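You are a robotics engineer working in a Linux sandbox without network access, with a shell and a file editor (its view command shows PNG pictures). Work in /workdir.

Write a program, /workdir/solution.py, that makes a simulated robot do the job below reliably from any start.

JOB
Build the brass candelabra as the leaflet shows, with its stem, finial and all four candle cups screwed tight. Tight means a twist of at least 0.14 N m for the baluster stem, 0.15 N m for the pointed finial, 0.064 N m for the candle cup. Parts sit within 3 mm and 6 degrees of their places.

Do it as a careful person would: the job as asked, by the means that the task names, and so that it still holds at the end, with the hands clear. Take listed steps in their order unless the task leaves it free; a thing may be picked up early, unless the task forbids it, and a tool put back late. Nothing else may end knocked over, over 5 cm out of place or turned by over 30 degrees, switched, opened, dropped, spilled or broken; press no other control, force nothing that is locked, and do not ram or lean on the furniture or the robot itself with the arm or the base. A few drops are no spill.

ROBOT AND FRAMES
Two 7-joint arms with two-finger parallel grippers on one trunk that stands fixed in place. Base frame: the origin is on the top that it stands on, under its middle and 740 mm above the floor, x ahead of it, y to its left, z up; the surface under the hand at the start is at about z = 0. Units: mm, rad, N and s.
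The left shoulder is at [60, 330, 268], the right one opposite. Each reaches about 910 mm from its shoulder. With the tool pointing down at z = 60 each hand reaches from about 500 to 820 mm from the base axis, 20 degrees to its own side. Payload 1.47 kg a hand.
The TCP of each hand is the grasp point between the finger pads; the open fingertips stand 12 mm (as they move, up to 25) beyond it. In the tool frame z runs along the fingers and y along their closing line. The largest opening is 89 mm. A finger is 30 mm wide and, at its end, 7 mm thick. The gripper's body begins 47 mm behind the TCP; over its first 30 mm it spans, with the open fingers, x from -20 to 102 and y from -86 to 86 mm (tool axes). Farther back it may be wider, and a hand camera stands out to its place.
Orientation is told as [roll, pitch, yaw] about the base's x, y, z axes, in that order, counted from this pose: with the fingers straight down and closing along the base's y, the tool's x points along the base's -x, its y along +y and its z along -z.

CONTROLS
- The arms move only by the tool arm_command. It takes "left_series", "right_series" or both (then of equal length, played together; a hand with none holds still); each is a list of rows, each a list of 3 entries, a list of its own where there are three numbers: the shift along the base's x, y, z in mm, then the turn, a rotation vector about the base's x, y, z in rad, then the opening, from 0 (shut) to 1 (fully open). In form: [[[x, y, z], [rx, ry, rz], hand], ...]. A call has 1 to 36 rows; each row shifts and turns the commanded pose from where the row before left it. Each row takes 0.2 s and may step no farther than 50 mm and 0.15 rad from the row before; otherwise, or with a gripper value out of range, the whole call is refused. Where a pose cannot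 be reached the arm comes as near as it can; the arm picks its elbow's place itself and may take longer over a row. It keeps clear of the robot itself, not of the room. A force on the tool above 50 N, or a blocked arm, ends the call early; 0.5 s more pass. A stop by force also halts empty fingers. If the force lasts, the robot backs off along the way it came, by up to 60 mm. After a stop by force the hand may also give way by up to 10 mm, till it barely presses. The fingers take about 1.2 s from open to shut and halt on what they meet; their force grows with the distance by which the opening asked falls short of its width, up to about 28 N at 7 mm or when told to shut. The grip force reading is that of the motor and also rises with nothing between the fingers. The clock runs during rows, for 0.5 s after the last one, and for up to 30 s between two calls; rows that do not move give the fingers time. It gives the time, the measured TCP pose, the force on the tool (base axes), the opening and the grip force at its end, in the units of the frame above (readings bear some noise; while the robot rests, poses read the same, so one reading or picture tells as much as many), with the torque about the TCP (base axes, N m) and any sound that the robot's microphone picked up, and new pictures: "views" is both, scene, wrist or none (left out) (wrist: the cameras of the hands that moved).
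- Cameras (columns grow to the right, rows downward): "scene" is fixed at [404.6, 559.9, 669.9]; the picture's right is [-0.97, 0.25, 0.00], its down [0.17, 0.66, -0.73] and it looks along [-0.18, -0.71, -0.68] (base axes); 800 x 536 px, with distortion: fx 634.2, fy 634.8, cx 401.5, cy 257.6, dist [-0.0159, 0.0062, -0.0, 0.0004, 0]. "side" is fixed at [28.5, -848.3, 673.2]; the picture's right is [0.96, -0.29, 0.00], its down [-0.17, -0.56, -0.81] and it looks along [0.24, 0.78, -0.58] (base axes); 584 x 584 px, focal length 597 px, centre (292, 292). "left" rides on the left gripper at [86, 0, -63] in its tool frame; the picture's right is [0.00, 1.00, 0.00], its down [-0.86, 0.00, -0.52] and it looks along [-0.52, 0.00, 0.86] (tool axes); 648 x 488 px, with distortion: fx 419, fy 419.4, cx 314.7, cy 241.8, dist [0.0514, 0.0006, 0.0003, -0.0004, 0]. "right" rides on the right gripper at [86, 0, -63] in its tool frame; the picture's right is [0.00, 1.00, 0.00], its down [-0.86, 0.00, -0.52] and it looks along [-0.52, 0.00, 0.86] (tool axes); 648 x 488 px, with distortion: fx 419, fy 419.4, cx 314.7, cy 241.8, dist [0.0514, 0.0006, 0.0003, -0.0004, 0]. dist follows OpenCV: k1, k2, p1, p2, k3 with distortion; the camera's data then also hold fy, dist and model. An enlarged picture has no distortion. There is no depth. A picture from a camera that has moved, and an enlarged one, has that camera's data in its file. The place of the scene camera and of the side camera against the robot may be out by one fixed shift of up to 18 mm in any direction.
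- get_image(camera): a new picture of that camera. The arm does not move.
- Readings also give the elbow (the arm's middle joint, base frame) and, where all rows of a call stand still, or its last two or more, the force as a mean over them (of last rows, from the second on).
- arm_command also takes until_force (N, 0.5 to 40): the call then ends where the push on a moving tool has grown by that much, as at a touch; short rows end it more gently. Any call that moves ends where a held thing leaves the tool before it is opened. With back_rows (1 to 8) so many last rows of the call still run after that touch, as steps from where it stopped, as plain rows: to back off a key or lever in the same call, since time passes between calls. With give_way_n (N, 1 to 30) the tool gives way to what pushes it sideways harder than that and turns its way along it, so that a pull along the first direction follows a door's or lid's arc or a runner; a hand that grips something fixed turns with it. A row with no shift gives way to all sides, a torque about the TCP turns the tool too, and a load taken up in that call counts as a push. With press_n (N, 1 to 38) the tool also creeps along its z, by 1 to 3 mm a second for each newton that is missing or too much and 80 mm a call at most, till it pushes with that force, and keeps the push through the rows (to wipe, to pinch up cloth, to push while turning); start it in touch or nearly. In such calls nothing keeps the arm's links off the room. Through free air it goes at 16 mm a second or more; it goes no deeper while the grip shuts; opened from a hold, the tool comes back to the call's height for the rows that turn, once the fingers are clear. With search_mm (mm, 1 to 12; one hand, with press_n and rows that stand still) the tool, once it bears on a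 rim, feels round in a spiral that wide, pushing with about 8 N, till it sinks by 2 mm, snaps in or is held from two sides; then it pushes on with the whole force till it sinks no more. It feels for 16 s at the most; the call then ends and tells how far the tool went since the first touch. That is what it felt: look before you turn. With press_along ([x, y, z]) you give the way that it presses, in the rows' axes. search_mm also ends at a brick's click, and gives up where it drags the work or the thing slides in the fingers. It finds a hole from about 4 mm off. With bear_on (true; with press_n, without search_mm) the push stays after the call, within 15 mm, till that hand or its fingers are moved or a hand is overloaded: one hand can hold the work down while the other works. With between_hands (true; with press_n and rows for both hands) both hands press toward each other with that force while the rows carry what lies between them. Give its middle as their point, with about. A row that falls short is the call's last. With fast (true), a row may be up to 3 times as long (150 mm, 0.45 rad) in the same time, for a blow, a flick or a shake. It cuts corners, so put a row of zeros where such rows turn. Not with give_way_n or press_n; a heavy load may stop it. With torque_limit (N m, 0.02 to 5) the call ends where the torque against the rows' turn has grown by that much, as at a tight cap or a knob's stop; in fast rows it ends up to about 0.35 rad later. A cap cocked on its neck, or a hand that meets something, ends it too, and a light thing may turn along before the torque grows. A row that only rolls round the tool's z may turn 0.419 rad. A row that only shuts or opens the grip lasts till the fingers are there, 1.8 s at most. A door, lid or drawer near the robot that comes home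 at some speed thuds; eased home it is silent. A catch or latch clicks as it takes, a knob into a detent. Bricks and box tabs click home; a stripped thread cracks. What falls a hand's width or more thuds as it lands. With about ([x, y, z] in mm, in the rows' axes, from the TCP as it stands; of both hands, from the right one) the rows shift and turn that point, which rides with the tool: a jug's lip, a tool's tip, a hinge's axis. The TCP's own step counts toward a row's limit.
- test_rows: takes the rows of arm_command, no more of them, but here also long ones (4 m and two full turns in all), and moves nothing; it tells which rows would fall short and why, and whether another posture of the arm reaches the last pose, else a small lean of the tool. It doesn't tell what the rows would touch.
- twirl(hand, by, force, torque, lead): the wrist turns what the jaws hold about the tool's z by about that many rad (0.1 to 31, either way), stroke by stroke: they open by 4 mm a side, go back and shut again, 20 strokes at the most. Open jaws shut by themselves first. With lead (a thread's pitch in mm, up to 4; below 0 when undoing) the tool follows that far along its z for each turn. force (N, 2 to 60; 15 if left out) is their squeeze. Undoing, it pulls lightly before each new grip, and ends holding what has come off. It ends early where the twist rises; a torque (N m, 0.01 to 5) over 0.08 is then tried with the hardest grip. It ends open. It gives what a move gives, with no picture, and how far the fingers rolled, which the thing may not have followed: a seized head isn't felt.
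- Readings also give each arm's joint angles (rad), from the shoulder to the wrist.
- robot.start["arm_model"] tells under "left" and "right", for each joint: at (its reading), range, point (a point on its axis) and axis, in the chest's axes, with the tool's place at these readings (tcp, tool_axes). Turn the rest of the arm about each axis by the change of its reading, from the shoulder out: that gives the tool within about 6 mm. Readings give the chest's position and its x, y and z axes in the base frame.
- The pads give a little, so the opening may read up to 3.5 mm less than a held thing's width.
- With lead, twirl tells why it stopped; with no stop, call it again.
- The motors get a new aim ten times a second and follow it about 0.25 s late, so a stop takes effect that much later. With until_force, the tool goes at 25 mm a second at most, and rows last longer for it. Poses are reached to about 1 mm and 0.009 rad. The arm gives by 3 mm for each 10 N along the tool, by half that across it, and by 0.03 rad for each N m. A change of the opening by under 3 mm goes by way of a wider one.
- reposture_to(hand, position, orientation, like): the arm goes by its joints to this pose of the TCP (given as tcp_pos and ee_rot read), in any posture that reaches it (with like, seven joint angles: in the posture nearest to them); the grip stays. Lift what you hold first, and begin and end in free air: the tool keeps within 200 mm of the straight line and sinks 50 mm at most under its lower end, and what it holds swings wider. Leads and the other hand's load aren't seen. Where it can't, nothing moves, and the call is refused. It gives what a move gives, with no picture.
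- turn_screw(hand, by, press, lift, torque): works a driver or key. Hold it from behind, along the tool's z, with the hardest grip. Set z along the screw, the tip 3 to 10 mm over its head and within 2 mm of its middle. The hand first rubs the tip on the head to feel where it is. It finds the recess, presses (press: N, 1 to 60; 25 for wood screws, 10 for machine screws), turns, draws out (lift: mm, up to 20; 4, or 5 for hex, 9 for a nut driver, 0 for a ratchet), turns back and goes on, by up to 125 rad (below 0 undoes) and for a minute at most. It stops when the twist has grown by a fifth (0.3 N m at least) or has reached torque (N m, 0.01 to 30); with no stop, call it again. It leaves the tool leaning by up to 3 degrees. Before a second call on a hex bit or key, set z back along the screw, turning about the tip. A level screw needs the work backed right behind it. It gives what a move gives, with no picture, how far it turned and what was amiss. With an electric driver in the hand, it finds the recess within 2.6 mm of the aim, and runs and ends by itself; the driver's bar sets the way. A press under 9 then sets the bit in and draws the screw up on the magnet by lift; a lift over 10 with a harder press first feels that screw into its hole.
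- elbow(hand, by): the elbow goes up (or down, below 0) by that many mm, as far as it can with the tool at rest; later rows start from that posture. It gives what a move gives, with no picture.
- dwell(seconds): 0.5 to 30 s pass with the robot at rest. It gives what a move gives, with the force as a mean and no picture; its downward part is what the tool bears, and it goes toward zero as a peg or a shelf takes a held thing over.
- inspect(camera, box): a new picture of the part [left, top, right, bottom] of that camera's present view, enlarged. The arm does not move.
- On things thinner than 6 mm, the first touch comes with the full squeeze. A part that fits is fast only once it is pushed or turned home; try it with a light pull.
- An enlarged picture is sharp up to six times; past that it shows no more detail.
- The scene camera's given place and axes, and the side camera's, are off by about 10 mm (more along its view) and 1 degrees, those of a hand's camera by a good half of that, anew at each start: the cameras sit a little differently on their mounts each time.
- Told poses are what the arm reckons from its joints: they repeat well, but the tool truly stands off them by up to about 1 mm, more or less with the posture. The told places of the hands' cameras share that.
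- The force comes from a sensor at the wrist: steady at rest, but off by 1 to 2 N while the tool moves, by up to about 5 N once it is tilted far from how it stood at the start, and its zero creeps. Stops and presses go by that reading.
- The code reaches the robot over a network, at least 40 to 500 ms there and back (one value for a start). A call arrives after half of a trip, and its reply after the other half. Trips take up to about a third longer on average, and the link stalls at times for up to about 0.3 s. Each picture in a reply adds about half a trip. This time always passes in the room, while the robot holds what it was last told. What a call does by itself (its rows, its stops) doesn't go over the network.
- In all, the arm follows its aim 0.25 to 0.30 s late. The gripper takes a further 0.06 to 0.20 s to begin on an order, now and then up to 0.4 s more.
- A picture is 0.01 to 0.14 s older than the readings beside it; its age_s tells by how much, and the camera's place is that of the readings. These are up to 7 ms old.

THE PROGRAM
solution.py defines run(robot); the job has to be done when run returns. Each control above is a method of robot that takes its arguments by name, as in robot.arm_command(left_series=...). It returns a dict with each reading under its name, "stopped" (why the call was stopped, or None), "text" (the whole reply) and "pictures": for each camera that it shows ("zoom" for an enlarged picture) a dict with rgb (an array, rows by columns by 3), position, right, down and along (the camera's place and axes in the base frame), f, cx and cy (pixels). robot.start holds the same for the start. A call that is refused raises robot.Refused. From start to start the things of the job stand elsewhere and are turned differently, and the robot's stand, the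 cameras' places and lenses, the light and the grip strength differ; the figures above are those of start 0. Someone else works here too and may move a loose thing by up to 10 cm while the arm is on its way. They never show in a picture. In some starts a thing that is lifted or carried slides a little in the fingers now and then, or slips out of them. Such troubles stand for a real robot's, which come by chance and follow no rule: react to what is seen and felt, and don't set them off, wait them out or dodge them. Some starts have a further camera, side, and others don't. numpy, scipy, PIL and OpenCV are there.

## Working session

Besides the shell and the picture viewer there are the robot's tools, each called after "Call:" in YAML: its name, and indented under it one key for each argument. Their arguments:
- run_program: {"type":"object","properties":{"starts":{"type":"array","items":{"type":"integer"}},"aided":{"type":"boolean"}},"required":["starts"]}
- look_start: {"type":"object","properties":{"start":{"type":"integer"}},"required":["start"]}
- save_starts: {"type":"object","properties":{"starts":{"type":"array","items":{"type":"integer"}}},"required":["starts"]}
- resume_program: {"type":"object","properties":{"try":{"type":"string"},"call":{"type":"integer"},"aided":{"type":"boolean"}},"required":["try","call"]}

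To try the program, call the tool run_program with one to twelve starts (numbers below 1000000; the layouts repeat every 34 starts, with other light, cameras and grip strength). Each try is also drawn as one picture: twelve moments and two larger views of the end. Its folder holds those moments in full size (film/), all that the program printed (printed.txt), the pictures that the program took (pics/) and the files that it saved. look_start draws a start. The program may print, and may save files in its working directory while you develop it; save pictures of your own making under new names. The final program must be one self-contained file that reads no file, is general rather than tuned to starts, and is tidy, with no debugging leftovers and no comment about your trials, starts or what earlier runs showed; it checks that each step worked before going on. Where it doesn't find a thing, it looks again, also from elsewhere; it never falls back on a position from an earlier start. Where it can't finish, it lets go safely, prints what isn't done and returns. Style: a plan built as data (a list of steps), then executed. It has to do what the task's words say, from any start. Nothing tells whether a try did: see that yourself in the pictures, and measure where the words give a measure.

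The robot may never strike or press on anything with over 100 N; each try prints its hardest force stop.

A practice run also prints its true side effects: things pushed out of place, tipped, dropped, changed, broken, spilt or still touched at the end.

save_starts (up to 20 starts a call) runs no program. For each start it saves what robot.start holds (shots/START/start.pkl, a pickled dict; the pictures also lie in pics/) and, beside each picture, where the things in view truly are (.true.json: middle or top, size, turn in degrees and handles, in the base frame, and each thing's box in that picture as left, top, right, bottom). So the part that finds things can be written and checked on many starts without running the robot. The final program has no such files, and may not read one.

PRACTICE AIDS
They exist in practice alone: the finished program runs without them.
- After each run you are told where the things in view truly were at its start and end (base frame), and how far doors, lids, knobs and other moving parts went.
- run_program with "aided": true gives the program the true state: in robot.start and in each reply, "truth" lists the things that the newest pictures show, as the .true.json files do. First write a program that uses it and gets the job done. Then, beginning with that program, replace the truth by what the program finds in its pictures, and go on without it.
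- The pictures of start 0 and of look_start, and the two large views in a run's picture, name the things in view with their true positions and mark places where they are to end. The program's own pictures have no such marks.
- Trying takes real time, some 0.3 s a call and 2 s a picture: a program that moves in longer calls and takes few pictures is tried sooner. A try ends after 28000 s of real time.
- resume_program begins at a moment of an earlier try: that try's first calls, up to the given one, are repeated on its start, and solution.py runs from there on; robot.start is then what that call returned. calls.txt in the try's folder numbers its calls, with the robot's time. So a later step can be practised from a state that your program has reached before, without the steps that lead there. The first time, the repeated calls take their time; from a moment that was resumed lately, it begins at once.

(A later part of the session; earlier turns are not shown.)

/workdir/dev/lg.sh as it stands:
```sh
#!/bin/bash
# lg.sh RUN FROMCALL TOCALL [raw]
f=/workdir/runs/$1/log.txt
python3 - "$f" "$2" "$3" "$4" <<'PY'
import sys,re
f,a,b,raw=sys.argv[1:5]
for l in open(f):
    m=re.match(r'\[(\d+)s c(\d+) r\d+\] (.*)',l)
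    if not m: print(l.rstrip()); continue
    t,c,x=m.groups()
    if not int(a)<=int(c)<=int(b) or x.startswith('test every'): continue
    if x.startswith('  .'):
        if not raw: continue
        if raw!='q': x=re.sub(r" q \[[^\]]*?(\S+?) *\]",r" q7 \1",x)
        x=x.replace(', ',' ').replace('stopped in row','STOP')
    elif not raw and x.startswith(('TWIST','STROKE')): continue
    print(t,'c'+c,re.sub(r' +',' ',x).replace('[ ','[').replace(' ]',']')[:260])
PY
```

```bash
cd /workdir; wc -l src/*; cat src/j_bench.py
```

```text
    89 src/a_head.py
    88 src/b_shapes.py
    82 src/c_kin.py
   166 src/d_view.py
    82 src/e_fit.py
   210 src/f_find.py
    63 src/g_ground.py
   178 src/h_hand.py
   300 src/i_plan.py
   208 src/j_bench.py
   287 src/k_handle.py
   378 src/l_build.py
  2131 total


# ---------------------------------------------------------------- the bench: what lies where, and getting about

STATIONS = (((230, 120), (480, 120), (500, 400), (300, 430)),
            ((250, 0), (420, 30), (560, 280), (420, 520), (230, 560), (280, 250)))
FOUND = 0.15  # the share of a part's edges that have to be seen where it is taken to be


class Bench:
    """The two hands, and what they have found on the table."""

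    def __init__(self, robot):
        self.robot, self.hands = robot, [Hand(robot, "left"), Hand(robot, "right")]
        self.parts, self.ground, self.site = [], None, None
        self.dead_ends, self.misses = [], []  # tool poses that a hand could not get to, and those of grasps that failed
        self.phantoms = []  # what was faintly taken for a part, and was none at a closer look
        self.surveys, self.stale = 0, True

    def loose(self, kind=None):
        return [part for part in self.parts if not part.mounted and kind in (None, part.kind)]

    def mounted(self, kind=None):
        return [part for part in self.parts if part.mounted and kind in (None, part.kind)]

    def other(self, hand):
        return self.hands[hand is self.hands[0]]

    def planner(self, without=None, grippers=()):
        solids = [part.skin for part in self.parts if part is not without] + list(grippers)
        return Planner(self.ground, solids, self.dead_ends, self.misses, HEAVY_REACH if without and without.kind == HEAVY else np.inf)

    def giver(self, spacing=5, boxes=slice(None)):
        """The points of a gripper that holds a part out, if there is one."""
        return [hand.surface(spacing, boxes) for hand in self.hands if hand.presents]

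    def rise(self, hand):
        """Takes the hand up into free air, the way it came."""
        places = hand.way_out or [np.r_[hand.tool[:2, 3], SAFE_HEIGHT - 15]]
        frames, hand.way_out = [pose(place, hand.tool[:3, :3]) for place in places if place[2] > hand.tool[2, 3] + 3], []
        if frames:
            hand.move(*frames)

    def over(self, hand, heading, reach, height):
        return tool_down(hand.chain.shoulder * [1, 1, 0] + turn(heading * Z) @ X * reach + height * Z, heading + np.pi)

    def park(self, hand):
        if not hand.parked:
            self.rise(hand)
            hand.parked = self.swing(hand, self.over(hand, 1.6 * hand.outward, 360, 560)) or bool(hand.stopped)

    def swing(self, hand, frame, joints=None):
        """Goes through free air to a pose, by a higher way where the direct one is not clear; tells whether it arrived."""
        joints = hand.chain.posture(frame) if joints is None else joints
        if self.swing_is_clear(hand, joints) and hand.swing(frame, joints):
            return True
        for position in (hand.tool[:3, 3], frame[:3, 3]):
            high = self.over(hand, bearing(position - hand.chain.shoulder), 400, 450)
            if not hand.swing(high, hand.chain.posture(high)) and hand.can_move(high):
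                hand.move(high)
        return hand.swing(frame, joints) or (hand.tool[2, 3] > 400 and hand.can_move(frame) and hand.move(frame))

    def swing_is_clear(self, hand, joints):
        if self.ground is None:
            return True
        frames = hand.chain.forward(np.linspace(hand.joints, joints, 14)[1:-1])[0]
        planner, load = self.planner(hand.held), apply(hand.hold, hand.held.shape.skin[:150]) if hand.held else None
        return all(planner.crowding(frame, float(hand.gap), load) < 0.5 for frame in frames)

    def travel(self, hand, frame, joints=None):
        if not self.other(hand).presents:
            self.park(self.other(hand))
        self.rise(hand)
        return self.swing(hand, frame, joints)

    def enter(self, route):
        """Goes to a route's gate and on to its hover; tells whether the arm can get to its end."""
        hand = route.hand
        if not self.travel(hand, route.gate, route.joints) or not hand.can_move(route.hover, route.end):
            self.dead_ends.append((hand.side, route.end))
            return False
        hand.way_out = [route.hover[:3, 3], route.gate[:3, 3]]
        hand.go(route.hover, settle=1)
        return True

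    def make_room(self):
        """Brings the hands up, the left one to its own side."""
        for hand in self.hands:
            hand.move(shifted(hand.tool, max(350 - hand.tool[2, 3], 0) * Z))
        self.hands[0].move(tool_down((400, max(250, self.hands[0].tool[1, 3]), 350), 0))

    def orbit(self, hand, place, slant=np.pi / 4):
        """Four pictures from above a place, a quarter turn apart."""
        if not self.travel(hand, tool_down((*place, SAFE_HEIGHT - 10), bearing(place - hand.chain.shoulder[:2]) + slant)):
            return []
        way, views = 1 if hand.roll_room(1) > hand.roll_room(-1) else -1, []
        for by in (0, 1, 1, 1):
            hand.roll(way * by * np.pi / 2)
            views.append(hand.view())
        return views

    def survey(self, stations):
        views = []
        for hand in sorted(self.hands, key=lambda hand: hand.parked):
            hand.set_gap(FULL_GAP)
            own = []
            for x, y in stations:
                own += self.orbit(hand, np.array([x, y * hand.outward]), np.pi / 4 + 0.25 * (self.surveys % 3 == 2))
            if hand.lens.beside_fingers is None:
                learn_table_tint(hand.lens, own)
                calibrate(hand.lens, own)
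            views += own
        self.surveys += 1
        return views

    def take_stock(self):
        """Finds every part that is not yet on the candelabra, and what else stands on the table."""
        views, mounted = [], self.mounted()
        wanted = {kind: count - len(self.mounted(kind)) for kind, count in COUNTS.items()}
        for stations, least in zip(STATIONS, (0.4, 0.3)):
            views += self.survey(stations)
            if mounted:
                self.find_candelabra(views)
            self.parts = mounted + find_parts(views, wanted, mounted + self.phantoms, least)
            if len(self.parts) == sum(COUNTS.values()):
                break
        self.ground, self.stale = Ground(views, self.parts), False
        keep(self, views)  # DEV

    def find_candelabra(self, views):
        """Follows the candelabra, should it have been pushed or turned."""
        foot = self.mounted("foot")[0]
        seen = self.refit(foot, views_of(foot, views), (3, 3, 1, 0.1, 0.1, 0.1), play=0.6)
        seen = seen if seen.support > FOUND else next(iter(find_parts(views, {"foot": 1})), foot)
        self.move_candelabra((seen.frame - foot.frame)[:3, 3] * [1, 1, 0])
        marks = self.mounted("arm") or self.mounted("hub")

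        def seen_turned(by):
            fits = []
            for part in marks[:2]:
                guess = Part(part.kind, turned(part.frame, by * Z, foot.centre))
                fits.append(fit(part.shape, guess.frame, views_of(guess, views)[:4], (2, 2, 1, 0.1, 0.1, 2), reach=(4, 2), play=0.6))
            more = np.mean([rotation_vector(frame[:3, :3] @ part.frame[:3, :3].T)[2] for (frame, _), part in zip(fits, marks)])
            return sum(support for _, support in fits) - 0.02 * abs(by), more

        if marks:
            self.move_candelabra(by=max(map(seen_turned, np.arange(-10, 11) * 0.075))[1])

    def move_candelabra(self, shift=np.zeros(3), by=0.0):
        centre = self.mounted("foot")[0].centre
        for part in self.mounted():
            part.frame = shifted(turned(part.frame, by * Z, centre), shift)
        self.site = (centre + shift)[:2]

    def shot(self, hand, point, radius):
        """An enlarged picture, with what the hands put in its way."""
        view = hand.view(point, radius)
        view.screens = np.concatenate([hand.surface(1.5, slice(2))] + self.giver(1.5, slice(4)))
        view.load = apply(hand.held.frame, hand.held.shape.points) if hand.held else np.zeros((0, 3))
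        return view

    def look(self, hand, point, radius):
        """Two enlarged pictures of a place, from either side of a roll of the tool; the last from where the hand stands."""
        home, planner = hand.tool, self.planner(hand.held, self.giver())
        load = apply(hand.hold, hand.held.shape.skin[:150]) if hand.held else None
        for by in sorted((1.55, -1.55, 0.9, -0.9), key=lambda by: (-abs(by), -hand.roll_room(np.sign(by)))):
            sweep = [home @ pose(rotation=turn(Z * by * share)) for share in (0.25, 0.5, 0.75, 1)]
            sight = apply(inverse(sweep[-1] @ CAMERA_ON_TOOL), point)
            if (hand.roll_room(np.sign(by)) > abs(by) + 0.1 and (np.abs(sight[:2]) < sight[2] * np.array([0.6, 0.45])).all()
                    and max(planner.crowding(frame, float(hand.gap), load) for frame in sweep) < 2 and hand.can_move(sweep[-1])):
                hand.roll(by)
                first = self.shot(hand, point, radius)
                hand.roll(-by)
                break
        else:
            hand.move(shifted(home, 50 * Z), settle=1)
            first = self.shot(hand, point, radius)
            hand.move(home, settle=1)
        return [first, self.shot(hand, point, radius)]

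    def refit(self, part, views, slack, **options):
        """The part as the views show it, with an eye to what hides it."""
        near = [apply(other.frame, other.shape.points) for other in self.parts
                if all(other is not hand.held for hand in self.hands) and other is not part and length(other.centre - part.centre) < 130]
        screened = [copy.copy(view) for view in views]
        for view in screened:
            view.screens = np.concatenate([view.screens, view.load, *near])
        seen = best_fit(part.kind, part.frame, screened, slack, **options)
        record(part, seen, screened)  # DEV
        return seen

    def locate(self, hand, part):
        """Looks closely at a loose part and corrects its pose."""
        upright = part.kind != "arm" and part.tilt < 0.1 and not self.other(hand).presents
        views = self.look(hand, part.centre, 0.55 * part.shape.span + 14)
        slack = (4, 4, 2, 0.1, 0.1, 10) if upright else (4, 4, 3, 5, 5, 5)
        seen = self.refit(part, views, slack, reach=(8, 4, 2, 1))
        if seen.support < 2.3 * FOUND and part.kind == "pan" and part.centre[2] < 10:
            overturned = best_fit("pan", part.frame @ pose(10 * Z, turn(np.pi * X)), views, slack, reach=(8, 4, 2, 1))
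            if overturned.support > max(seen.support, FOUND):
                part.frame = overturned.frame
                raise Setback("the pan lies the other way up")
        if seen.support < FOUND:
            if part.support < 1.25 * FOUND:
                self.phantoms.append(part)
            raise Lost(f"the {part.kind} is no longer where it was")
        rest = min((0, PEG_TOP), key=lambda z: abs(z - seen.frame[2, 3]))
        part.frame = shifted(seen.frame, (rest - seen.frame[2, 3]) * Z) if upright and abs(rest - seen.frame[2, 3]) < 3 else seen.frame
```

```bash
cd /workdir; cat src/l_build.py; dev/lg.sh 022_start293 1470 1490 r
```

```text
# ---------------------------------------------------------------- building

@dataclass(frozen=True)
class Joint:
    """How a part joins its host."""
    host: str
    seats: list  # the part's poses in the host's frame
    depth: float  # how far it goes down over the stud or into the hole
    pitch: float = 0.0
    turns: float = 0.0
    twist: float = 0.0  # N m that count as tight
    press: float = 0.0  # N with which the foot is held down meanwhile
    pushes: tuple = ((4, 0), (5, 0), (7, 0), (9, 0))  # the force of each push home, and by how much the part is rocked before it


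JOINTS = {
    "stem": Joint("foot", [pose(33.7 * Z)], 14.3, pitch=1.25, turns=4.6, twist=0.14, press=6),
    "hub": Joint("stem", [pose(105.2 * Z)], 29.8),
    "finial": Joint("hub", [pose(18 * Z)], 11.8, pitch=1.0, turns=5.8, twist=0.15, press=6),
    "arm": Joint("hub", [pose(HOLE_CIRCLE * quarter @ X + Z, quarter) for quarter in QUARTERS], 17.0,
                 pushes=((4, 0), (5, 0), (7, -0.035), (9, 0), (12, -0.025), (12, 0.095), (16, -0.035))),
    "pan": Joint("arm", [pose((ARM_REACH, 0, 46))], 12.0),
    "cup": Joint("pan", [pose(1.3 * Z)], 10.7, pitch=1.0, turns=3.0, twist=0.064, press=3),
}
TIPS = (HOLE_CIRCLE + ARM_REACH) * np.array([quarter @ X for quarter in QUARTERS])
IN_THE_WAY = {"stem": 0, "hub": 90, "finial": 90, "arm": 135, "pan": 160, "cup": 160}  # nearer to the site, a part would be shut in
PROBES = [np.zeros(3)] + [radius * turn(Z * (k + 0.3) * 2 * np.pi / count) @ X for radius, count in ((1.2, 5), (2.4, 9)) for k in range(count)]


class Builder(Handler):
    """The steps of the plan."""

    def site_costs(self, places):
        """How much trouble it would be to build at each place."""
        tips = places[:, None, None] + np.array([TIPS @ turn(Z * by).T for by in STEPS_ROUND[:6]])[..., :2]
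        costs = cramped(tips).sum(2).min(1) + 8 * ramp(150 - self.ground.at(self.ground.elbow_room, places), 0, 40)
        for part in self.loose():
            if part.kind != "foot":
                beyond = {"pan": 90, "cup": 90, "arm": 45}.get(part.kind, 0)
                costs += np.min([ramp(apart(places, hand.chain.shoulder) + beyond, 610, 660)
                                 + (not 200 < apart(part.centre, hand.chain.shoulder) < 700) for hand in self.hands], 0)
                costs += (1.5 if part.kind == "arm" else 1) * (apart(places, part.centre) < IN_THE_WAY[part.kind])
        return costs

    def choose_site(self):
        """Takes the foot's own place for the site, unless another one is clearly better."""
        foot, places = self.the("foot"), self.ground.places[::3, ::3].reshape(-1, 2)
        places = places[(self.ground.at(self.ground.room, places) > 66) & (apart(places, foot.centre) < 400)]
        places = np.r_[[foot.centre[:2]], places]
        crowd = sum(cKDTree(part.skin[:, :2]).query(places)[0] < 68 for part in self.loose() if part is not foot)
        costs, lifted = self.site_costs(places), Goal(spun(pose(foot.frame[:3, 3] + 60 * Z)), lambda grasp, tools: 0)
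        carried = np.any([(apart(places, hand.chain.shoulder) < HEAVY_REACH - 20)
                          & bool(self.planner(foot).transfer([hand], foot, lifted)) for hand in self.hands], 0)
        costs[1:] += (1.5 + apart(places, foot.centre) / 200 + crowd + 50 * ~carried)[1:]
        costs[1:] += sum(3 * (apart(places[1:], miss[:3, 3]) < 70) for miss in self.misses)
        costs[0] += 100 * (foot.tilt > 0.1)
        self.site = places[costs.argmin()]
        note("SITE", foot.centre, costs[0], self.site, costs.min())  # DEV

    def clear_site(self):
        """Sets aside the parts that the candelabra would shut in."""
        moves = apart(self.the("foot").centre, self.site) > 5
        for part in sorted(self.loose(), key=lambda part: -part.centre[2]):
            if part.kind != "foot" and (apart(part.centre, self.site) < IN_THE_WAY[part.kind]
                                        or moves and apart(part.skin, self.site).min() < 68):
                self.uncover(part)
                self.set_aside(part)

    def stand_foot(self):
        """Brings the foot to the site, or to another one if it cannot be taken there."""
        foot = self.the("foot")
        for _ in range(5):
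            if foot.mounted or apart(foot.centre, self.site) < 5:
                break
            self.uncover(foot)
            goal = Goal(spun(pose((*self.site, 0))), lambda grasp, tools: only(lean_of(tools) < 1.1))
            if hand := self.plan_and_pick(foot, goal):
                target = pose((*self.site, 0), upended(foot.frame, Z))
                self.lower_and_release(hand, target if self.carry_low(hand, target) else self.carry(hand, goal).goal)
                break
            self.misses.append(goal.frames[0])
            self.choose_site()
            self.clear_site()
        foot.mounted, self.site = True, foot.centre[:2]

    def the(self, kind):
        """The part of a kind that is to be dealt with next."""
        parts = self.loose(kind) or self.mounted(kind)[:COUNTS[kind] == 1]
        if not parts:
            raise Lost(f"no {kind} is to be seen")
        return min(parts, key=lambda part: (self.troubles(part), 0 if self.site is None else apart(part.centre, self.site)))

    def seats(self, kind):
        """The hosts of the parts of this kind, each with the pose that such a part is to have."""
        return [(host, host.frame @ seat) for host in self.mounted(JOINTS[kind].host) for seat in JOINTS[kind].seats]

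    def free_seats(self, kind):
        return [(host, seat) for host, seat in self.seats(kind)
                if all(apart(part.frame[:3, 3], seat[:3, 3]) > 12 for part in self.mounted(kind))]

    def seat_of(self, part):
        seat = min((seat for _, seat in self.seats(part.kind)), key=lambda seat: apart(seat[:3, 3], part.frame[:3, 3]))
        return pose(seat[:3, 3], upended(seat if part.kind == "arm" else part.frame, Z))

    def seat_goal(self, kind):
        joint, frames = JOINTS[kind], [pose(seat[:3, 3], upended(seat, Z)) for _, seat in self.free_seats(kind)]
        frames = frames if kind == "arm" else [frame for seat in frames for frame in spun(seat)]
        costs = np.array([cramped(apply(frame, TIPS)).sum() if kind == "hub" else 0 for frame in frames])
        lean = 0.15 if joint.pitch or kind == "arm" else 0.9
        return Goal(frames, lambda grasp, tools: only((grasp.pinch.use == "fit") & (lean_of(tools) < lean)),
                    costs - costs.min(), joint.depth, screwed=joint.pitch > 0)

    def locate_host(self, hand, host, point):
        """Looks closely at a part of the candelabra, and lets the others follow what is seen."""
        views = self.look(hand, (point + host.centre) / 2, 0.55 * host.shape.span + 14)
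        slack = (4, 4, 2, 1.5, 1.5, 4) if host.kind == "arm" else (4, 4, 1.5, 0.1, 0.1, 10)
        seen = self.refit(host, views, slack, reach=(8, 4, 2, 1))
        if seen.support < FOUND:
            raise Lost(f"the {host.kind} is not where it was")
        if host.kind in ("arm", "pan"):
            axis, tip = self.mounted("hub")[0].centre, JOINTS["pan"].seats[0][:3, 3] * (host.kind == "arm")
            self.move_candelabra(by=bearing(turn(-Z * bearing(apply(host.frame, tip) - axis)) @ (apply(seen.frame, tip) - axis)))
        self.move_candelabra((seen.frame - host.frame)[:3, 3] * [1, 1, 0])
        if host.kind == "hub":
            by = bearing(host.frame[:3, :3].T @ seen.frame[:3, 0])
            self.move_candelabra(by=(by + np.pi / 4) % (np.pi / 2) - np.pi / 4)
            seen.frame[:3, :3] = host.frame[:3, :3]
        host.frame = seen.frame

    def insert(self, hand, goal):
        """Brings the part in the hand over its stud or into its hole, as far as it goes without turning."""
        part, joint = hand.held, JOINTS[hand.held.kind]
        aim = self.carry(hand, goal).goal[:3, 3]

        def nearest_seat():
            return min(self.free_seats(part.kind), key=lambda entry: apart(entry[1][:3, 3], aim))

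        for probes in (PROBES[:6], PROBES):
            self.locate_host(hand, nearest_seat()[0], aim)
            seat = nearest_seat()[1]
            seat = pose(seat[:3, 3], upended(seat if part.kind == "arm" else part.frame, Z))
            end = seat @ inverse(hand.hold)
            crowding = self.planner(part).crowding(end, float(hand.gap), needed=(0, 1))
            if np.isinf(crowding + goal.tool_costs(self.grasp_of(hand)).min()):
                raise Setback(f"the {part.kind} cannot be fitted as it is held")
            hand.go(shifted(end, (joint.depth + 15) * Z), step=20)
            for probe in probes:
                if self.sink(hand, shifted(end, probe), joint):
                    part.mounted = True
                    return
            hand.go(shifted(end, (joint.depth + 55) * Z), step=15, settle=1)
            self.check_grasp(hand)
        raise Setback(f"the {part.kind} does not go on")

    def sink(self, hand, end, joint):
        """Lowers the part towards its seat, giving way where it rubs and rocking it where it wedges; tells whether it got there."""
        start = shifted(end, (joint.depth + 2.5) * Z)
        hand.go(shifted(hand.tool, max(0, (start - hand.tool)[2, 3]) * Z), start, step=5, settle=1)
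        hand.go(start, settle=2)
        rest, stop = hand.force, joint.pitch * joint.turns
        for guard, rock in joint.pushes:
            if rock:
                peg = hand.held.frame
                hand.command(rows_through([hand.tool, turned(hand.tool, rock * peg[:3, 1], apply(peg, 3 * Z))], 1) + [Hand.STILL])
            aside = GIVE * (hand.force - rest) * [1, 1, 0]
            hand.command([(aside, np.zeros(3))] + [(-1.5 * Z, np.zeros(3))] * int((hand.tool - end)[2, 3] / 1.5 + 3), until_force=guard)
            left = (hand.tool - end)[2, 3]
            note("SINK", left.round(1), hand.force - rest, (hand.tool - end)[:2, 3])  # DEV
            if left < stop + 2 or (left > joint.depth - 2.5 and guard > 4):
                break
        return left < stop + 3

    def screw(self, hand, part, turns):
        """Turns the part in the hand by about so many turns and on till it is tight, then lets go."""
        joint, turned_by, top, room = JOINTS[part.kind], 0.0, hand.tool[2, 3], hand.roll_room(1)
        margins = iter((0.035, 0.025, 0.015))  # where the pads slip, a new grip is tried before less is accepted
        hand.held, part.checked = None, False
        while not part.tight and turned_by < (joint.turns + 2.5) * 2 * np.pi:
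            if hand.roll_room(1) < 1.2:
                self.regrip(hand, hand.roll_room(-1) - 0.35, top - joint.pitch * min(turns, turned_by / (2 * np.pi)))
            free_run = (turns - 0.35) * 2 * np.pi - turned_by
            by = min(hand.roll_room(1) - 0.35, free_run if free_run > 0.4 else 3)
            ran = hand.roll(by, step=0.41 if free_run > 0.4 else 0.1, axis=-Z, press_n=4, torque_limit=joint.twist + 0.02)
            turned_by += by
            note("STROKE", round(turned_by / 2 / np.pi, 2), hand.tool[:3, 3], hand.force, hand.torque)  # DEV
            if not ran:
                self.regrip(hand, max(0.2, 2 - hand.roll_room(1)), top - joint.pitch * min(turns, turned_by / (2 * np.pi)))
                part.tight = self.tighten(hand, joint) > joint.twist + next(margins, 0)
        hand.set_gap(hand.pinch.width + 14)
        if not hand.can_move(shifted(hand.tool, 100 * Z)):
            hand.roll(hand.roll_room(1) - room, axis=-Z)
        if not part.tight:
            raise Setback(f"the {part.kind} does not get tight")

    def regrip(self, hand, back, height):
        """Opens the fingers, rolls back and shuts them again at this height."""
        hand.set_gap(hand.pinch.width + 10)
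        hand.roll(-back, axis=-Z, lift=height + 1 - hand.tool[2, 3])
        rest = hand.force
        hand.set_gap(0)
        if abs(hand.gap - hand.pinch.width) > 4.5:
            hand.set_gap(hand.pinch.width + 14)
            raise Setback("the part is no longer between the fingers")
        hand.command([(GIVE * (hand.force - rest) * [1, 1, 0], np.zeros(3))])

    def tighten(self, hand, joint):
        """Turns on in small steps till the twist stays well above what is asked; gives the twist that was read twice at least."""
        rest, twists, aim = hand.torque[2], [0.0], 2 * joint.twist
        hand.command([Hand.STILL] * 4, press_n=joint.press)
        for _ in range(20):
            by = np.clip((aim - twists[-1]) / 3, 0.025, 0.07) if twists[-1] < aim else 0
            hand.command([(np.zeros(3), -Z * by), Hand.STILL, Hand.STILL])
            twists.append(hand.torque[2] - rest)
            note("TWIST", round(twists[-1], 2), hand.force)  # DEV
            if min(twists[-2:]) > 0.85 * aim or min(twists[-4:]) > joint.twist + 0.04:
                break
        return sorted(twists)[-2]

    def check_seat(self, hand, part):
        """Looks whether a part that has been let go sits as it should; if it is off its seat, it counts as loose again."""
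        joint, seat = JOINTS[part.kind], self.seat_of(part)
        views = self.look(hand, apply(seat, part.shape.middle), 0.55 * part.shape.span + 18)
        slack, fits = (4, 4, 3, 2, 2, 4 if part.kind == "arm" else 10), []
        for share in (0, 0.5, 1):
            part.frame = shifted(seat, share * joint.depth * Z)
            fits.append(self.refit(part, views, slack, reach=(6, 3, 1.5, 1)))
        seen = max(fits, key=lambda seen: seen.support)
        off = (seen.frame - seat)[:3, 3]
        note("SEAT", part.kind, off, round(np.degrees(seen.tilt), 1), round(seen.support, 2))  # DEV
        part.frame = seen.frame if seen.support > FOUND else seat
        if seen.support > FOUND and abs(off[2] - 0.5) < 2.7 + (joint.depth if joint.pitch else 0) and seen.tilt < 0.09:
            part.tight &= off[2] < 3
            if part.kind in ("stem", "hub", "finial"):
                part.frame = pose(seat[:3, 3] + off[2] * Z * (off[2] > 3), upended(seen.frame, Z))
                self.move_candelabra(off * [1, 1, 0])
        elif not part.tight:
            part.mounted = False
            raise (Setback if seen.support > FOUND else Lost)(f"the {part.kind} does not sit in its place")
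        part.checked = True

    def back_off(self, hand, part):
        hand.go(shifted(hand.tool, (JOINTS[part.kind].depth + 55) * Z), step=15, settle=1)
        self.check_seat(hand, part)

    def mount(self, kind, count):
        """Puts a part on the candelabra, so that it has so many of that kind, and screws it tight if it has a thread."""
        joint = JOINTS[kind]
        if len(self.mounted(kind)) < count:
            part, goal = self.the(kind), self.seat_goal(kind)
            hand = self.fetch(part, goal)
            self.insert(hand, goal)
            if joint.pitch and lean_of(hand.tool) < 0.05 and apart(hand.tool[:3, 3], part.frame[:3, 3]) < 2.5:
                self.screw(hand, part, joint.turns)
            else:
                hand.let_go(self.grasp_of(hand).gap)
            self.back_off(hand, part)
        for part in self.mounted(kind):
            if not part.checked or (joint.pitch and not part.tight):
                self.revisit(part)

    def fetch(self, part, goal):
        """Gets a part into a hand; the candelabra is turned if it has no seat in reach, or if its arms hang over the part."""
        if not self.mounted("finial") or self.routes_from_above(part, goal):
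            if hand := self.take(part, goal):
                return hand
            if not self.mounted("arm") or apart(part.centre, self.site) > CLEAR_OF_SITE:
                raise Setback(f"there is no way to take the {part.kind} there")
        self.turn_candelabra()
        raise Lost(f"the candelabra had to be turned for the {part.kind}")

    def routes_from_above(self, part, goal):
        """The routes by which an upright hand could bring a part to the goal, cheapest first, each with its grasp."""
        pinch = PINCHES[part.kind][0]
        grasps = [Grasp(tool, pinch) for tool in spun(pinch.from_above())[::12 if pinch.closing else 24]]
        routes = [(self.planner(part).bring(hand, part, grasp, goal), grasp) for hand in self.hands for grasp in grasps]
        return sorted((entry for entry in routes if entry[0]), key=lambda entry: entry[0].cost)

    def approach(self, part):
        """Brings an empty hand over a part on the candelabra and checks its seat; gives the hand and the pose to grip it in."""
        goal = Goal(spun(pose(self.seat_of(part)[:3, 3])), lambda grasp, tools: 0, depth=JOINTS[part.kind].depth)
        for route, grasp in self.routes_from_above(part, goal):
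            route.hand.opening = grasp.gap / FULL_GAP
            if self.enter(route):
                self.check_seat(route.hand, part)
                return route.hand, pose(part.frame[:3, 3], route.goal[:3, :3]) @ grasp.tool
        if part.kind == "cup":
            self.turn_candelabra()
        raise Lost(f"there was no way to the {part.kind}")

    def revisit(self, part):
        """Goes back to a part on the candelabra, to check its seat and to turn it till it is tight."""
        joint, (hand, end) = JOINTS[part.kind], self.approach(part)
        if joint.pitch and not part.tight:
            self.grip(hand, part, end, PINCHES[part.kind][0])
            self.screw(hand, part, max(0, (part.frame - self.seat_of(part))[2, 3] / joint.pitch - 1.5))
            self.back_off(hand, part)
            if not part.tight:
                raise Setback(f"the {part.kind} is not screwed home")

    def turn_candelabra(self, by=0.7):
        """Turns the whole candelabra by its finial, the way that tightens that, taking some of its weight off the table."""
        finial = self.the("finial")
        hand, end = self.approach(finial)
        self.grip(hand, finial, end, PINCHES["finial"][0])
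        hand.held = None
        self.regrip(hand, max(0.1, by + 0.4 - hand.roll_room(1)), end[2, 3])
        hand.command([Hand.STILL] * 12 + [(np.zeros(3), -Z * by / 14)] * 14, press_n=14, press_along=Z.tolist())
        self.move_candelabra(by=-by / 2)  # the pads may have slipped; the next survey tells the rest
        hand.set_gap(hand.pinch.width + 14)

    def free_hands(self):
        """Sets down what the hands hold and takes them up."""
        for hand in sorted(self.hands, key=lambda hand: hand.presents):
            if hand.held:
                hand.presents = False
                self.set_down(hand)
            elif hand.opening == 0:
                hand.set_gap(hand.gap + 14)
            self.rise(hand)

    def withdraw(self):
        for hand in self.hands:
            self.park(hand)

    def give_up(self):
        """Lowers what is still held till it touches something, lets it go, and takes the hands out of the way."""
        for hand in self.hands:
            with contextlib.suppress(Setback, self.robot.Refused, *MISREADINGS):
                if hand.held:
                    hand.move(shifted(hand.tool, -hand.held.skin[:, 2].min() * Z), step=5, guard=6)
                    hand.let_go(hand.gap + 14)
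                self.park(hand)

    def perform(self, action, *arguments):
        """Does one step of the plan, starting it anew after a setback; tells whether it is done."""
        for attempt in range(1, TRIES + 1):
            try:
                self.free_hands()
                if self.stale and action not in ("make_room", "withdraw"):
                    self.take_stock()
                getattr(self, action)(*arguments)
                return True
            except (Setback, self.robot.Refused, *MISREADINGS) as setback:
                print(f"{action}{arguments}: {setback}")
                note("SETBACK", action, arguments, setback, traceback.format_exc() if isinstance(setback, MISREADINGS) else "")  # DEV
                self.stale |= isinstance(setback, (Lost, *MISREADINGS)) or attempt % 4 == 0
                if attempt % 5 == 0:
                    self.dead_ends.clear()
                    self.phantoms.clear()
        return False


TRIES = 14
PLAN = [
    ("make_room",),
    ("choose_site",),
    ("clear_site",),
    ("stand_foot",),
    ("mount", "stem", 1),
    ("mount", "hub", 1),
    ("mount", "finial", 1),
    *[("mount", kind, count) for kind in ("arm", "pan", "cup") for count in (1, 2, 3, 4)],
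    ("withdraw",),
]


def run(robot):
    builder = Builder(robot)
    for number, step in enumerate(PLAN):
        note("STEP", step)  # DEV
        if not builder.perform(*step):
            if not builder.perform("withdraw"):
                builder.give_up()
            print("Not done:", *PLAN[number:-1])
            return
    print("The candelabra is built.")
2503 c1470  . l [300.4 429.9 320.2] [0. -0. 1.43] F [-0.1 -0.1 -0.3] T [0.03 0.0 0.02] g 88.5 q7 -2.08 left joints allow a turn about the tool's z of: [2.618 -6.283]
2505 c1472  . l [300.5 430.0 320.0] [-0. -0. 3.] F [0.0 -0.5 -0.1] T [0.12 0.01 0.02] g 88.5 q7 -0.76 left joints allow a turn about the tool's z of: [4.189 -5.236]
2507 c1474  . l [300.3 429.9 319.6] [-0. 0.01 -1.71] F [0.0 -0.3 0.0] T [0.06 0.02 0.02] g 88.5 q7 0.53 left joints allow a turn about the tool's z of: [5.76 -3.665]
2509 c1476  . l [300.3 429.5 319.8] [0.01 0. -0.14] F [-0.3 -0.1 0.0] T [0.03 -0.03 0.02] g 88.5 q7 1.77 left joints allow a turn about the tool's z of: [6.283 -2.094]
2509 c1477 FIT 114 foot at [284.97 -19.02 0.18] moved [-0.75 1.82 -0.28] [0.01 -0. 0.] support 0.38
2509 c1477 STOCK 16 [('cup', [673, 265, 14], 87, 0.28)]
2509 c1478 TRUE arm[234,-46,167] arm[259,32,167] arm[311,-70,167] arm[336,7,167] cup[203,-61,206] cup[327,-101,206] cup[367,23,206] cup[672,265,14] finial[285,-19,191] foot[285,-19,24] hub[285,-19,148] pan[203,-61,189] pan[243,63,189] pan[326,-102,189] pan[367,22,189] st
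2509 c1478 PICK cup [673. 265. 14.] tilt 88 pinch 0 cost 11.7 fetch l[676. 277. 26.] lean 0 c2.6 bring l[492. 384. 27.] lean 0 c9.0
2543 c1479  . l [669.4 294.6 348.0] [0.08 -0.01 -1.73] F [-18.9 2.0 5.9] T [-0.27 -1.79 0.02] g 88.8 q7 1.46 stops so far: 1 the hardest at 72 N stopped (left hand): the force on the tool passed its limit at 72 N (the readings are from after the stop); the commanded pose
2546 c1480  . l [459.4 306.5 450.1] [0. 0. 3.08] F [0.3 0.0 0.3] T [0.02 0.04 0.03] g 88.5 q7 -0.01 stops so far: 1 the hardest at 72 N
2547 c1481  . l [458.6 295.3 449.8] [0. 0. 3.06] F [0.2 -0.1 0.1] T [0.03 0.04 0.03] g 88.5 q7 -0.01 stops so far: 1 the hardest at 72 N
2550 c1482  . l [673.4 270.5 340.8] [0.1 0.01 -1.79] F [-13.6 1.3 5.2] T [-0.15 -1.43 0.01] g 82.3 q7 1.44 stops so far: 2 the hardest at 72 N stopped (left hand): the force on the tool passed its limit at 58 N (the readings are from after the stop); the commanded pose i
2550 c1482 PICK cup [673. 265. 14.] tilt 88 pinch 2 cost 16.0 fetch l[676. 279. 33.] lean 30 c3.2 bring l[491. 371. 34.] lean 30 c9.9
2553 c1483  . l [673.8 276.7 329.8] [0.12 -0.04 -2.31] F [-0.7 -0.2 -1.1] T [0.04 -0.07 0.02] g 82.0 q7 0.89 stops so far: 3 the hardest at 72 N stopped (left hand): the force on the tool passed its limit at 65 N (the readings are from after the stop); the commanded pose
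2554 c1484  . l [458.6 295.6 449.6] [0. 0. 3.05] F [-0.2 -0.3 -0.1] T [0.07 -0.02 0.04] g 82.0 q7 -0.01 stops so far: 3 the hardest at 72 N
2555 c1485  . l [459.9 322.0 449.5] [0. -0. 3.12] F [-0.2 -0.3 0.1] T [0.08 -0.02 0.02] g 82.0 q7 0. stops so far: 3 the hardest at 72 N
2558 c1486  . l [661.6 307.0 370.3] [0.13 0.39 1.7] F [-10.8 -0.1 0.6] T [0.07 -0.71 0.34] g 80.9 q7 -1.45 stops so far: 4 the hardest at 72 N stopped (left hand): the force on the tool passed its limit at 50 N (the readings are from after the stop); the commanded pose i
2558 c1486 PICK cup [673. 265. 14.] tilt 88 pinch 4 cost 20.1 fetch l[668. 269. 35.] lean 21 c1.8 bring l[486. 382. 37.] lean 21 c9.8
2561 c1487  . l [663.7 283.6 364.8] [0.25 0.27 2.48] F [-0.2 0.4 -0.7] T [-0.06 0.01 0.02] g 82.0 q7 -0.74 stops so far: 5 the hardest at 72 N stopped (left hand): the force on the tool passed its limit at 64 N (the readings are from after the stop); the commanded pose i
2562 c1488  . l [458.6 299.3 449.8] [0. 0. 3.06] F [0.0 -0.2 -0.2] T [0.06 0.01 0.03] g 82.0 q7 -0.01 stops so far: 5 the hardest at 72 N
2563 c1489  . l [460.4 315.2 449.9] [0. 0. 3.1] F [0.1 -0.3 0.2] T [0.07 0.03 0.03] g 82.0 q7 -0.01 stops so far: 5 the hardest at 72 N
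2566 c1490  . l [643.7 308.4 330.3] [0.27 -0.25 -1.85] F [-0.1 -0.1 -0.2] T [0.02 -0.01 0.03] g 82.0 q7 1.15 stops so far: 5 the hardest at 72 N
```

```bash
cd /workdir; ls; ls -d */022_start293* 022_start293* 2>/dev/null; cat dev/lg.sh; sed -n 1,140p src/i_plan.py; cat src/g_ground.py
```

```text
dev
pics
runs
shots
solution.py
src
start0
view
runs/022_start293
#!/bin/bash
# lg.sh RUN FROMCALL TOCALL [raw]
f=/workdir/runs/$1/log.txt
python3 - "$f" "$2" "$3" "$4" <<'PY'
import sys,re
f,a,b,raw=sys.argv[1:5]
for l in open(f):
    m=re.match(r'\[(\d+)s c(\d+) r\d+\] (.*)',l)
    if not m: print(l.rstrip()); continue
    t,c,x=m.groups()
    if not int(a)<=int(c)<=int(b) or x.startswith('test every'): continue
    if x.startswith('  .'):
        if not raw: continue
        if raw!='q': x=re.sub(r" q \[[^\]]*?(\S+?) *\]",r" q7 \1",x)
        x=x.replace(', ',' ').replace('stopped in row','STOP')
    elif not raw and x.startswith(('TWIST','STROKE')): continue
    print(t,'c'+c,re.sub(r' +',' ',x).replace('[ ','[').replace(' ]',']')[:260])
PY


# ---------------------------------------------------------------- planning grasps and routes

SAFE_HEIGHT = 330.0
WALLS = np.array([700, 790])  # how far ahead and to the sides the links may go; the room beyond has not been looked at
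STEPS_ROUND = np.arange(24) * np.pi / 12


@dataclass(frozen=True)
class Pinch:
    """Where the pads may close on a part: across the axis through a point, the fingertips reaching `depth` past it."""
    point: tuple
    width: float
    depth: float
    cost: float = 0.0
    use: str = "fit"  # "pass" serves to hand the part over or to move it, "move" only to move it
    spare: float = 1.0  # how much of the depth may be given up to keep the fingers off the table
    axis: tuple = (0, 0, 1)
    closing: tuple = None  # the line along which the pads close, unless the part is round there
    play: float = 0.0  # how far that line may be turned about the axis
    offset: tuple = (0, 0, 0)  # from the point to the middle of the pads
    aside: float = 0.0  # how far below the middle of leaning pads the point lies

    def from_above(self):
        return tool_down(self.point + (fingertip(self.width) - self.depth) * Z, 0)


FLANKS, SLOPE, COLLAR = (0, 1, 0), (0.68, 0, -0.73), (ARM_REACH, 0, 44.5)
PINCHES = {
    "foot": [Pinch((0, 0, 42), 7.6, 6.5), Pinch((0, 0, 43), 7.6, 4, 2, aside=9)],
    "stem": [Pinch((0, 0, 104), 26, 26), Pinch((0, 0, 42), 29.6, 9, 3), Pinch((0, 0, 44), 29.6, 6, 1, "move", aside=5)],
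    "hub": [Pinch((0, 0, 9), 55.8, 5), Pinch((0, 0, 12), 55.8, 5, 2, aside=7)],
    "finial": [Pinch((0, 0, 41), 23.6, 10, spare=4), Pinch((0, 0, 41), 23.6, 6, 1), Pinch((0, 0, 41), 23.6, 5, 1, "move", aside=7)],
    "pan": [Pinch((0, 0, 9), 47.5, 7), Pinch((0, 0, 9), 47.5, 3.5, 2), Pinch((0, 0, 9), 47.5, 4, 3, aside=7),
            Pinch((0, 0, 6), 47.5, 2, 3, "pass")],
    "cup": [Pinch((0, 0, 33), 28, 13), Pinch((0, 0, 30), 27, 8, 1, spare=2), Pinch((0, 0, 30), 27, 6, 1, "move", aside=5),
            Pinch((0, 0, 22), 27, 5, 2, "move", aside=-5), Pinch((0, 0, 27), 27, 4, 5, "move", aside=9),
            Pinch((0, 0, 20.7), 41.5, 4, 7, "move", 2, axis=(1, 0, 0), closing=(0, 0, 1), aside=8)],
    "arm": [Pinch((12.5, 0, 27), 11, 5.5, closing=FLANKS), Pinch((24, 0, 26), 8.6, 7.5, 3, closing=FLANKS),
            Pinch((21, 0, 28.5), 8.6, 3.5, 2, "move", closing=FLANKS),
            Pinch((0, 0, 7), 8, 3.5, 0, "pass", 3, closing=(1, 0, 0), offset=(0, 0, -12)),
            Pinch(COLLAR, 20, 7, 1.5, "pass", 4, closing=(1, 0, 0), play=0.8),
            Pinch(COLLAR, 20, 7, 2, "pass", 4, closing=(1, 0, 0), play=0.8, aside=8),
            Pinch((32, 0, 18), 9, 5, 2, "move", 2.5, axis=SLOPE), Pinch((32, 0, 18), 9, 3.5, 3, "move", 2, axis=SLOPE, aside=10),
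            Pinch((0, 0, 16), 31.8, 3.5, 3, "move", 3.2, axis=FLANKS, closing=(0, 0, 1), offset=(-8, 0, 0))],
}
RACK_PLATE = 6.0  # what a part lies on may be so high without showing on the map


@dataclass(frozen=True, eq=False)
class Grasp:
    tool: np.ndarray  # the tool's pose in the part's frame
    pinch: Pinch
    cost: float = 0.0

    @property
    def gap(self):
        """The opening with which the fingers come and go."""
        return self.pinch.width + (11 if self.pinch.width < 15 else 14)


def box_distances(frame, gap, points):
    """The distance of each point from the fingers (first row) and from the rest of the gripper; negative within."""
    local = np.float32(apply(inverse(frame), points))
    local[:, 1] = np.abs(local[:, 1])
    boxes = gripper_boxes(gap)[:, :, None]
    distances = np.maximum(boxes[:, 0] - local, local - boxes[:, 1]).max(2)
    return np.array([distances[:2].min(0), distances[2:].min(0)])


def backed_off(tool, by):
    return shifted(tool, -by * tool[:3, 2])


def excess_depth(tool, gap, floor=0.0):
    """How far a tool has to back off for its fingers to stay clear of the floor."""
    return max(0, floor + 1.2 - lowest_points(tool, gap)[0]) / max(-tool[2, 2], 0.1)


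def grasps_of(part):
    """Every grasp on a part in which only the pads meet it; on a part that lies, one of them comes straight from above."""
    grasps, up, lies, skin = [], part.frame[2, :3], np.sin(part.tilt) > 0.3, part.skin
    for pinch in PINCHES[part.kind]:
        axis = unit(np.array(pinch.axis, float))
        first = np.array(pinch.closing, float) if pinch.closing else unit(np.cross(axis, up)) if lies else Y
        tipped = np.arctan2(np.cross(axis, up) @ first, axis @ up) if lies else 0.0
        floor = np.clip(skin[apart(skin, apply(part.frame, np.array(pinch.point))) < 30, 2].min() - 1, 0, RACK_PLATE)
        sides = [side for side in STEPS_ROUND if not pinch.closing or abs(np.sin(side)) < np.sin(pinch.play + 0.01)]
        for side, lean in itertools.product(sides, STEPS_ROUND):
            closing = turn(axis * side) @ first
            along = turn(closing * (lean + tipped * (1 if closing @ first > 0 else -1))) @ -axis
            if along @ up > -0.45:
                continue
            across = np.cross(closing, along)
            tcp = (pinch.point - along * (fingertip(pinch.width) - pinch.depth)
                   + across * (across @ pinch.offset + pinch.aside * np.sign(across @ up)))
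            grasp = Grasp(pose(tcp, np.c_[across, closing, along]), pinch)
            back = excess_depth(part.frame @ grasp.tool, grasp.gap, floor)
            hides_peg = part.kind == "arm" and pinch.use == "fit" and across @ X > 0
            grasp = Grasp(backed_off(grasp.tool, back), pinch, pinch.cost + 0.4 * back + 1.2 * hides_peg)
            if back < pinch.spare and box_distances(grasp.tool, grasp.gap, part.shape.skin).min() > 1.5:
                grasps.append(grasp)
    return grasps


def only(condition):
    """A cost that rules out whatever does not meet the condition."""
    return np.where(condition, 0.0, np.inf)


def lean_of(tools):
    return np.arccos(np.clip(-tools[..., 2, 2], -1, 1))


def lean_cost(tools):
    """An upright tool is best; of a leaning one, the camera should be on top."""
    return 1.5 * lean_of(tools) + 1.5 * lean_of(tools) ** 2 + 2 * np.maximum(0, -tools[..., 2, 0])


@dataclass
class Goal:
    """Where a part is to go: any of some poses, each with a cost."""
    frames: list
    rate: Callable  # gives for a grasp what each of the tool's poses there costs besides
    costs: np.ndarray = 0.0
    depth: float = 0.0  # how far the part goes down over a stud or into a hole
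    lean_weight: float = 0.6
    screwed: bool = False  # then the wrist needs room to start the thread before it lets go

    def tool_costs(self, grasp):
        ends = np.array(self.frames) @ grasp.tool
        return self.costs + self.rate(grasp, ends) + self.lean_weight * lean_cost(ends)


@dataclass
class Route:
    """The way down to a tool pose: from a gate in free air, by a pose to look from."""
    hand: Hand
    gate: np.ndarray


# ---------------------------------------------------------------- everything else on the table

POSTS = {(60, 330): 68, (60, -330): 68, (0, 0): 52}  # the robot's own, and how far from their axes it keeps its grippers
LEAFLET_SLOPE = 1.8  # the leaflets stand at the back, leaning away from the robot


def plane_sweep(views, levels, step):
    """For each level and cell: how many views see it, the share that see bare table through it, and how their colours differ."""
    images = []
    for view in views:
        table, light = view.table(), np.log(cv2.GaussianBlur(np.float32(view.rgb[..., 1]), (0, 0), 1.2) + 6)
        light -= np.median(light[table > 0.5]) if table.mean() > 0.02 else np.median(light)
        colour = np.dstack([cv2.GaussianBlur(view.hues(), (0, 0), 1) * np.float32([3, 2]),
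                            3.1 * light - 2.5 * cv2.GaussianBlur(light, (0, 0), 4)])
        image = np.dstack([colour, (colour ** 2).sum(2), table, np.ones_like(table)]) * view.lens.beside_fingers[..., None]
        images.append(cv2.resize(image, None, fx=0.5, fy=0.5, interpolation=cv2.INTER_AREA))
    result = []
    for height in levels:
        total = sum(laid_flat(view, image, height, step) for view, image in zip(views, images))
        count = np.maximum(total[..., 5], 1)
        spread = (total[..., 3] - (total[..., :3] ** 2).sum(2) / count + 0.15) / np.maximum(count - 1, 0.3)
        result.append((count, total[..., 4] / count, cv2.blur(np.sqrt(np.maximum(spread, 0)), (3, 3))))
    return np.moveaxis(result, 1, 0)


class Ground:
    """A height map of what stands on the table besides the parts."""

    STEP = 4.0

    def __init__(self, views, parts):
        levels = np.r_[0:60:4, 60:270:8]
        count, bare, spread = plane_sweep(views, levels, self.STEP)
        solid = np.cumprod((bare[1:] < 0.15) & (count[1:] > 1.5), axis=0).sum(0)
        hull = ndimage.median_filter(levels[np.cumprod(bare[1:] < 0.15, axis=0).sum(0)], 3)
        spread += 0.0002 * levels[:, None, None] + (np.arange(len(levels))[:, None, None] > solid)
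        heights = ndimage.median_filter(levels[np.where(spread.min(0) < 0.45, spread.argmin(0), solid)], 3)
        tall = ndimage.binary_dilation(cv2.blur(np.float32(heights > 80), (15, 15)) > 0.3, iterations=6)
        self.places = grid(*map(np.arange, heights.shape)) * self.STEP + WORK_AREA[0]
        leaflets = ndimage.binary_dilation(tall, iterations=12) & (self.places[..., 0] > 400) & ndimage.binary_opening(hull > 4, iterations=6)
        leaflets = ndimage.binary_dilation(np.cumsum(ndimage.binary_dilation(leaflets, np.ones((1, 7))), axis=0) > 0)
        slopes = np.minimum(LEAFLET_SLOPE * self.STEP * (np.cumsum(leaflets, axis=0) + 0.5), levels[-1])
        heights = np.where(leaflets, slopes, np.where(tall, hull, heights))

        covered = cKDTree(np.concatenate([part.skin[:, :2] for part in parts] + [[(-1e3, 0)]])).query(self.places)[0] < 7
        heights = heights[tuple(ndimage.distance_transform_edt(covered, return_distances=False, return_indices=True))]
        self.heights = np.where(covered, ndimage.minimum_filter(heights, 3), heights)
        unsure = (count[0] < 2.5) | (self.places[..., 0] < 10)
        for place in POSTS:
            unsure |= apart(self.places, place) < 82
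        self.heights[unsure] = 0
        border = np.pad(np.zeros_like(unsure[:-1, 1:-1]), ((0, 1), (1, 1)), constant_values=True)
        self.room = self.STEP * ndimage.distance_transform_edt(~(border | unsure | ndimage.binary_opening(self.heights > 2)))
        self.elbow_room = self.STEP * ndimage.distance_transform_edt(~(border | ndimage.binary_opening(self.heights > 130, iterations=2)))
        lowest = ndimage.minimum_filter(self.heights, 3)
        self.points = np.concatenate([np.insert(self.places[(self.heights >= z) & (lowest <= z)], 2, z, 1)[::1 if z < 50 else 3]
                                      for z in levels[2:]])

    def at(self, values, places):
        index = np.moveaxis((np.asarray(places)[..., :2] - WORK_AREA[0]) / self.STEP, -1, 0)
        return ndimage.map_coordinates(values, index, order=0, mode="nearest")
```

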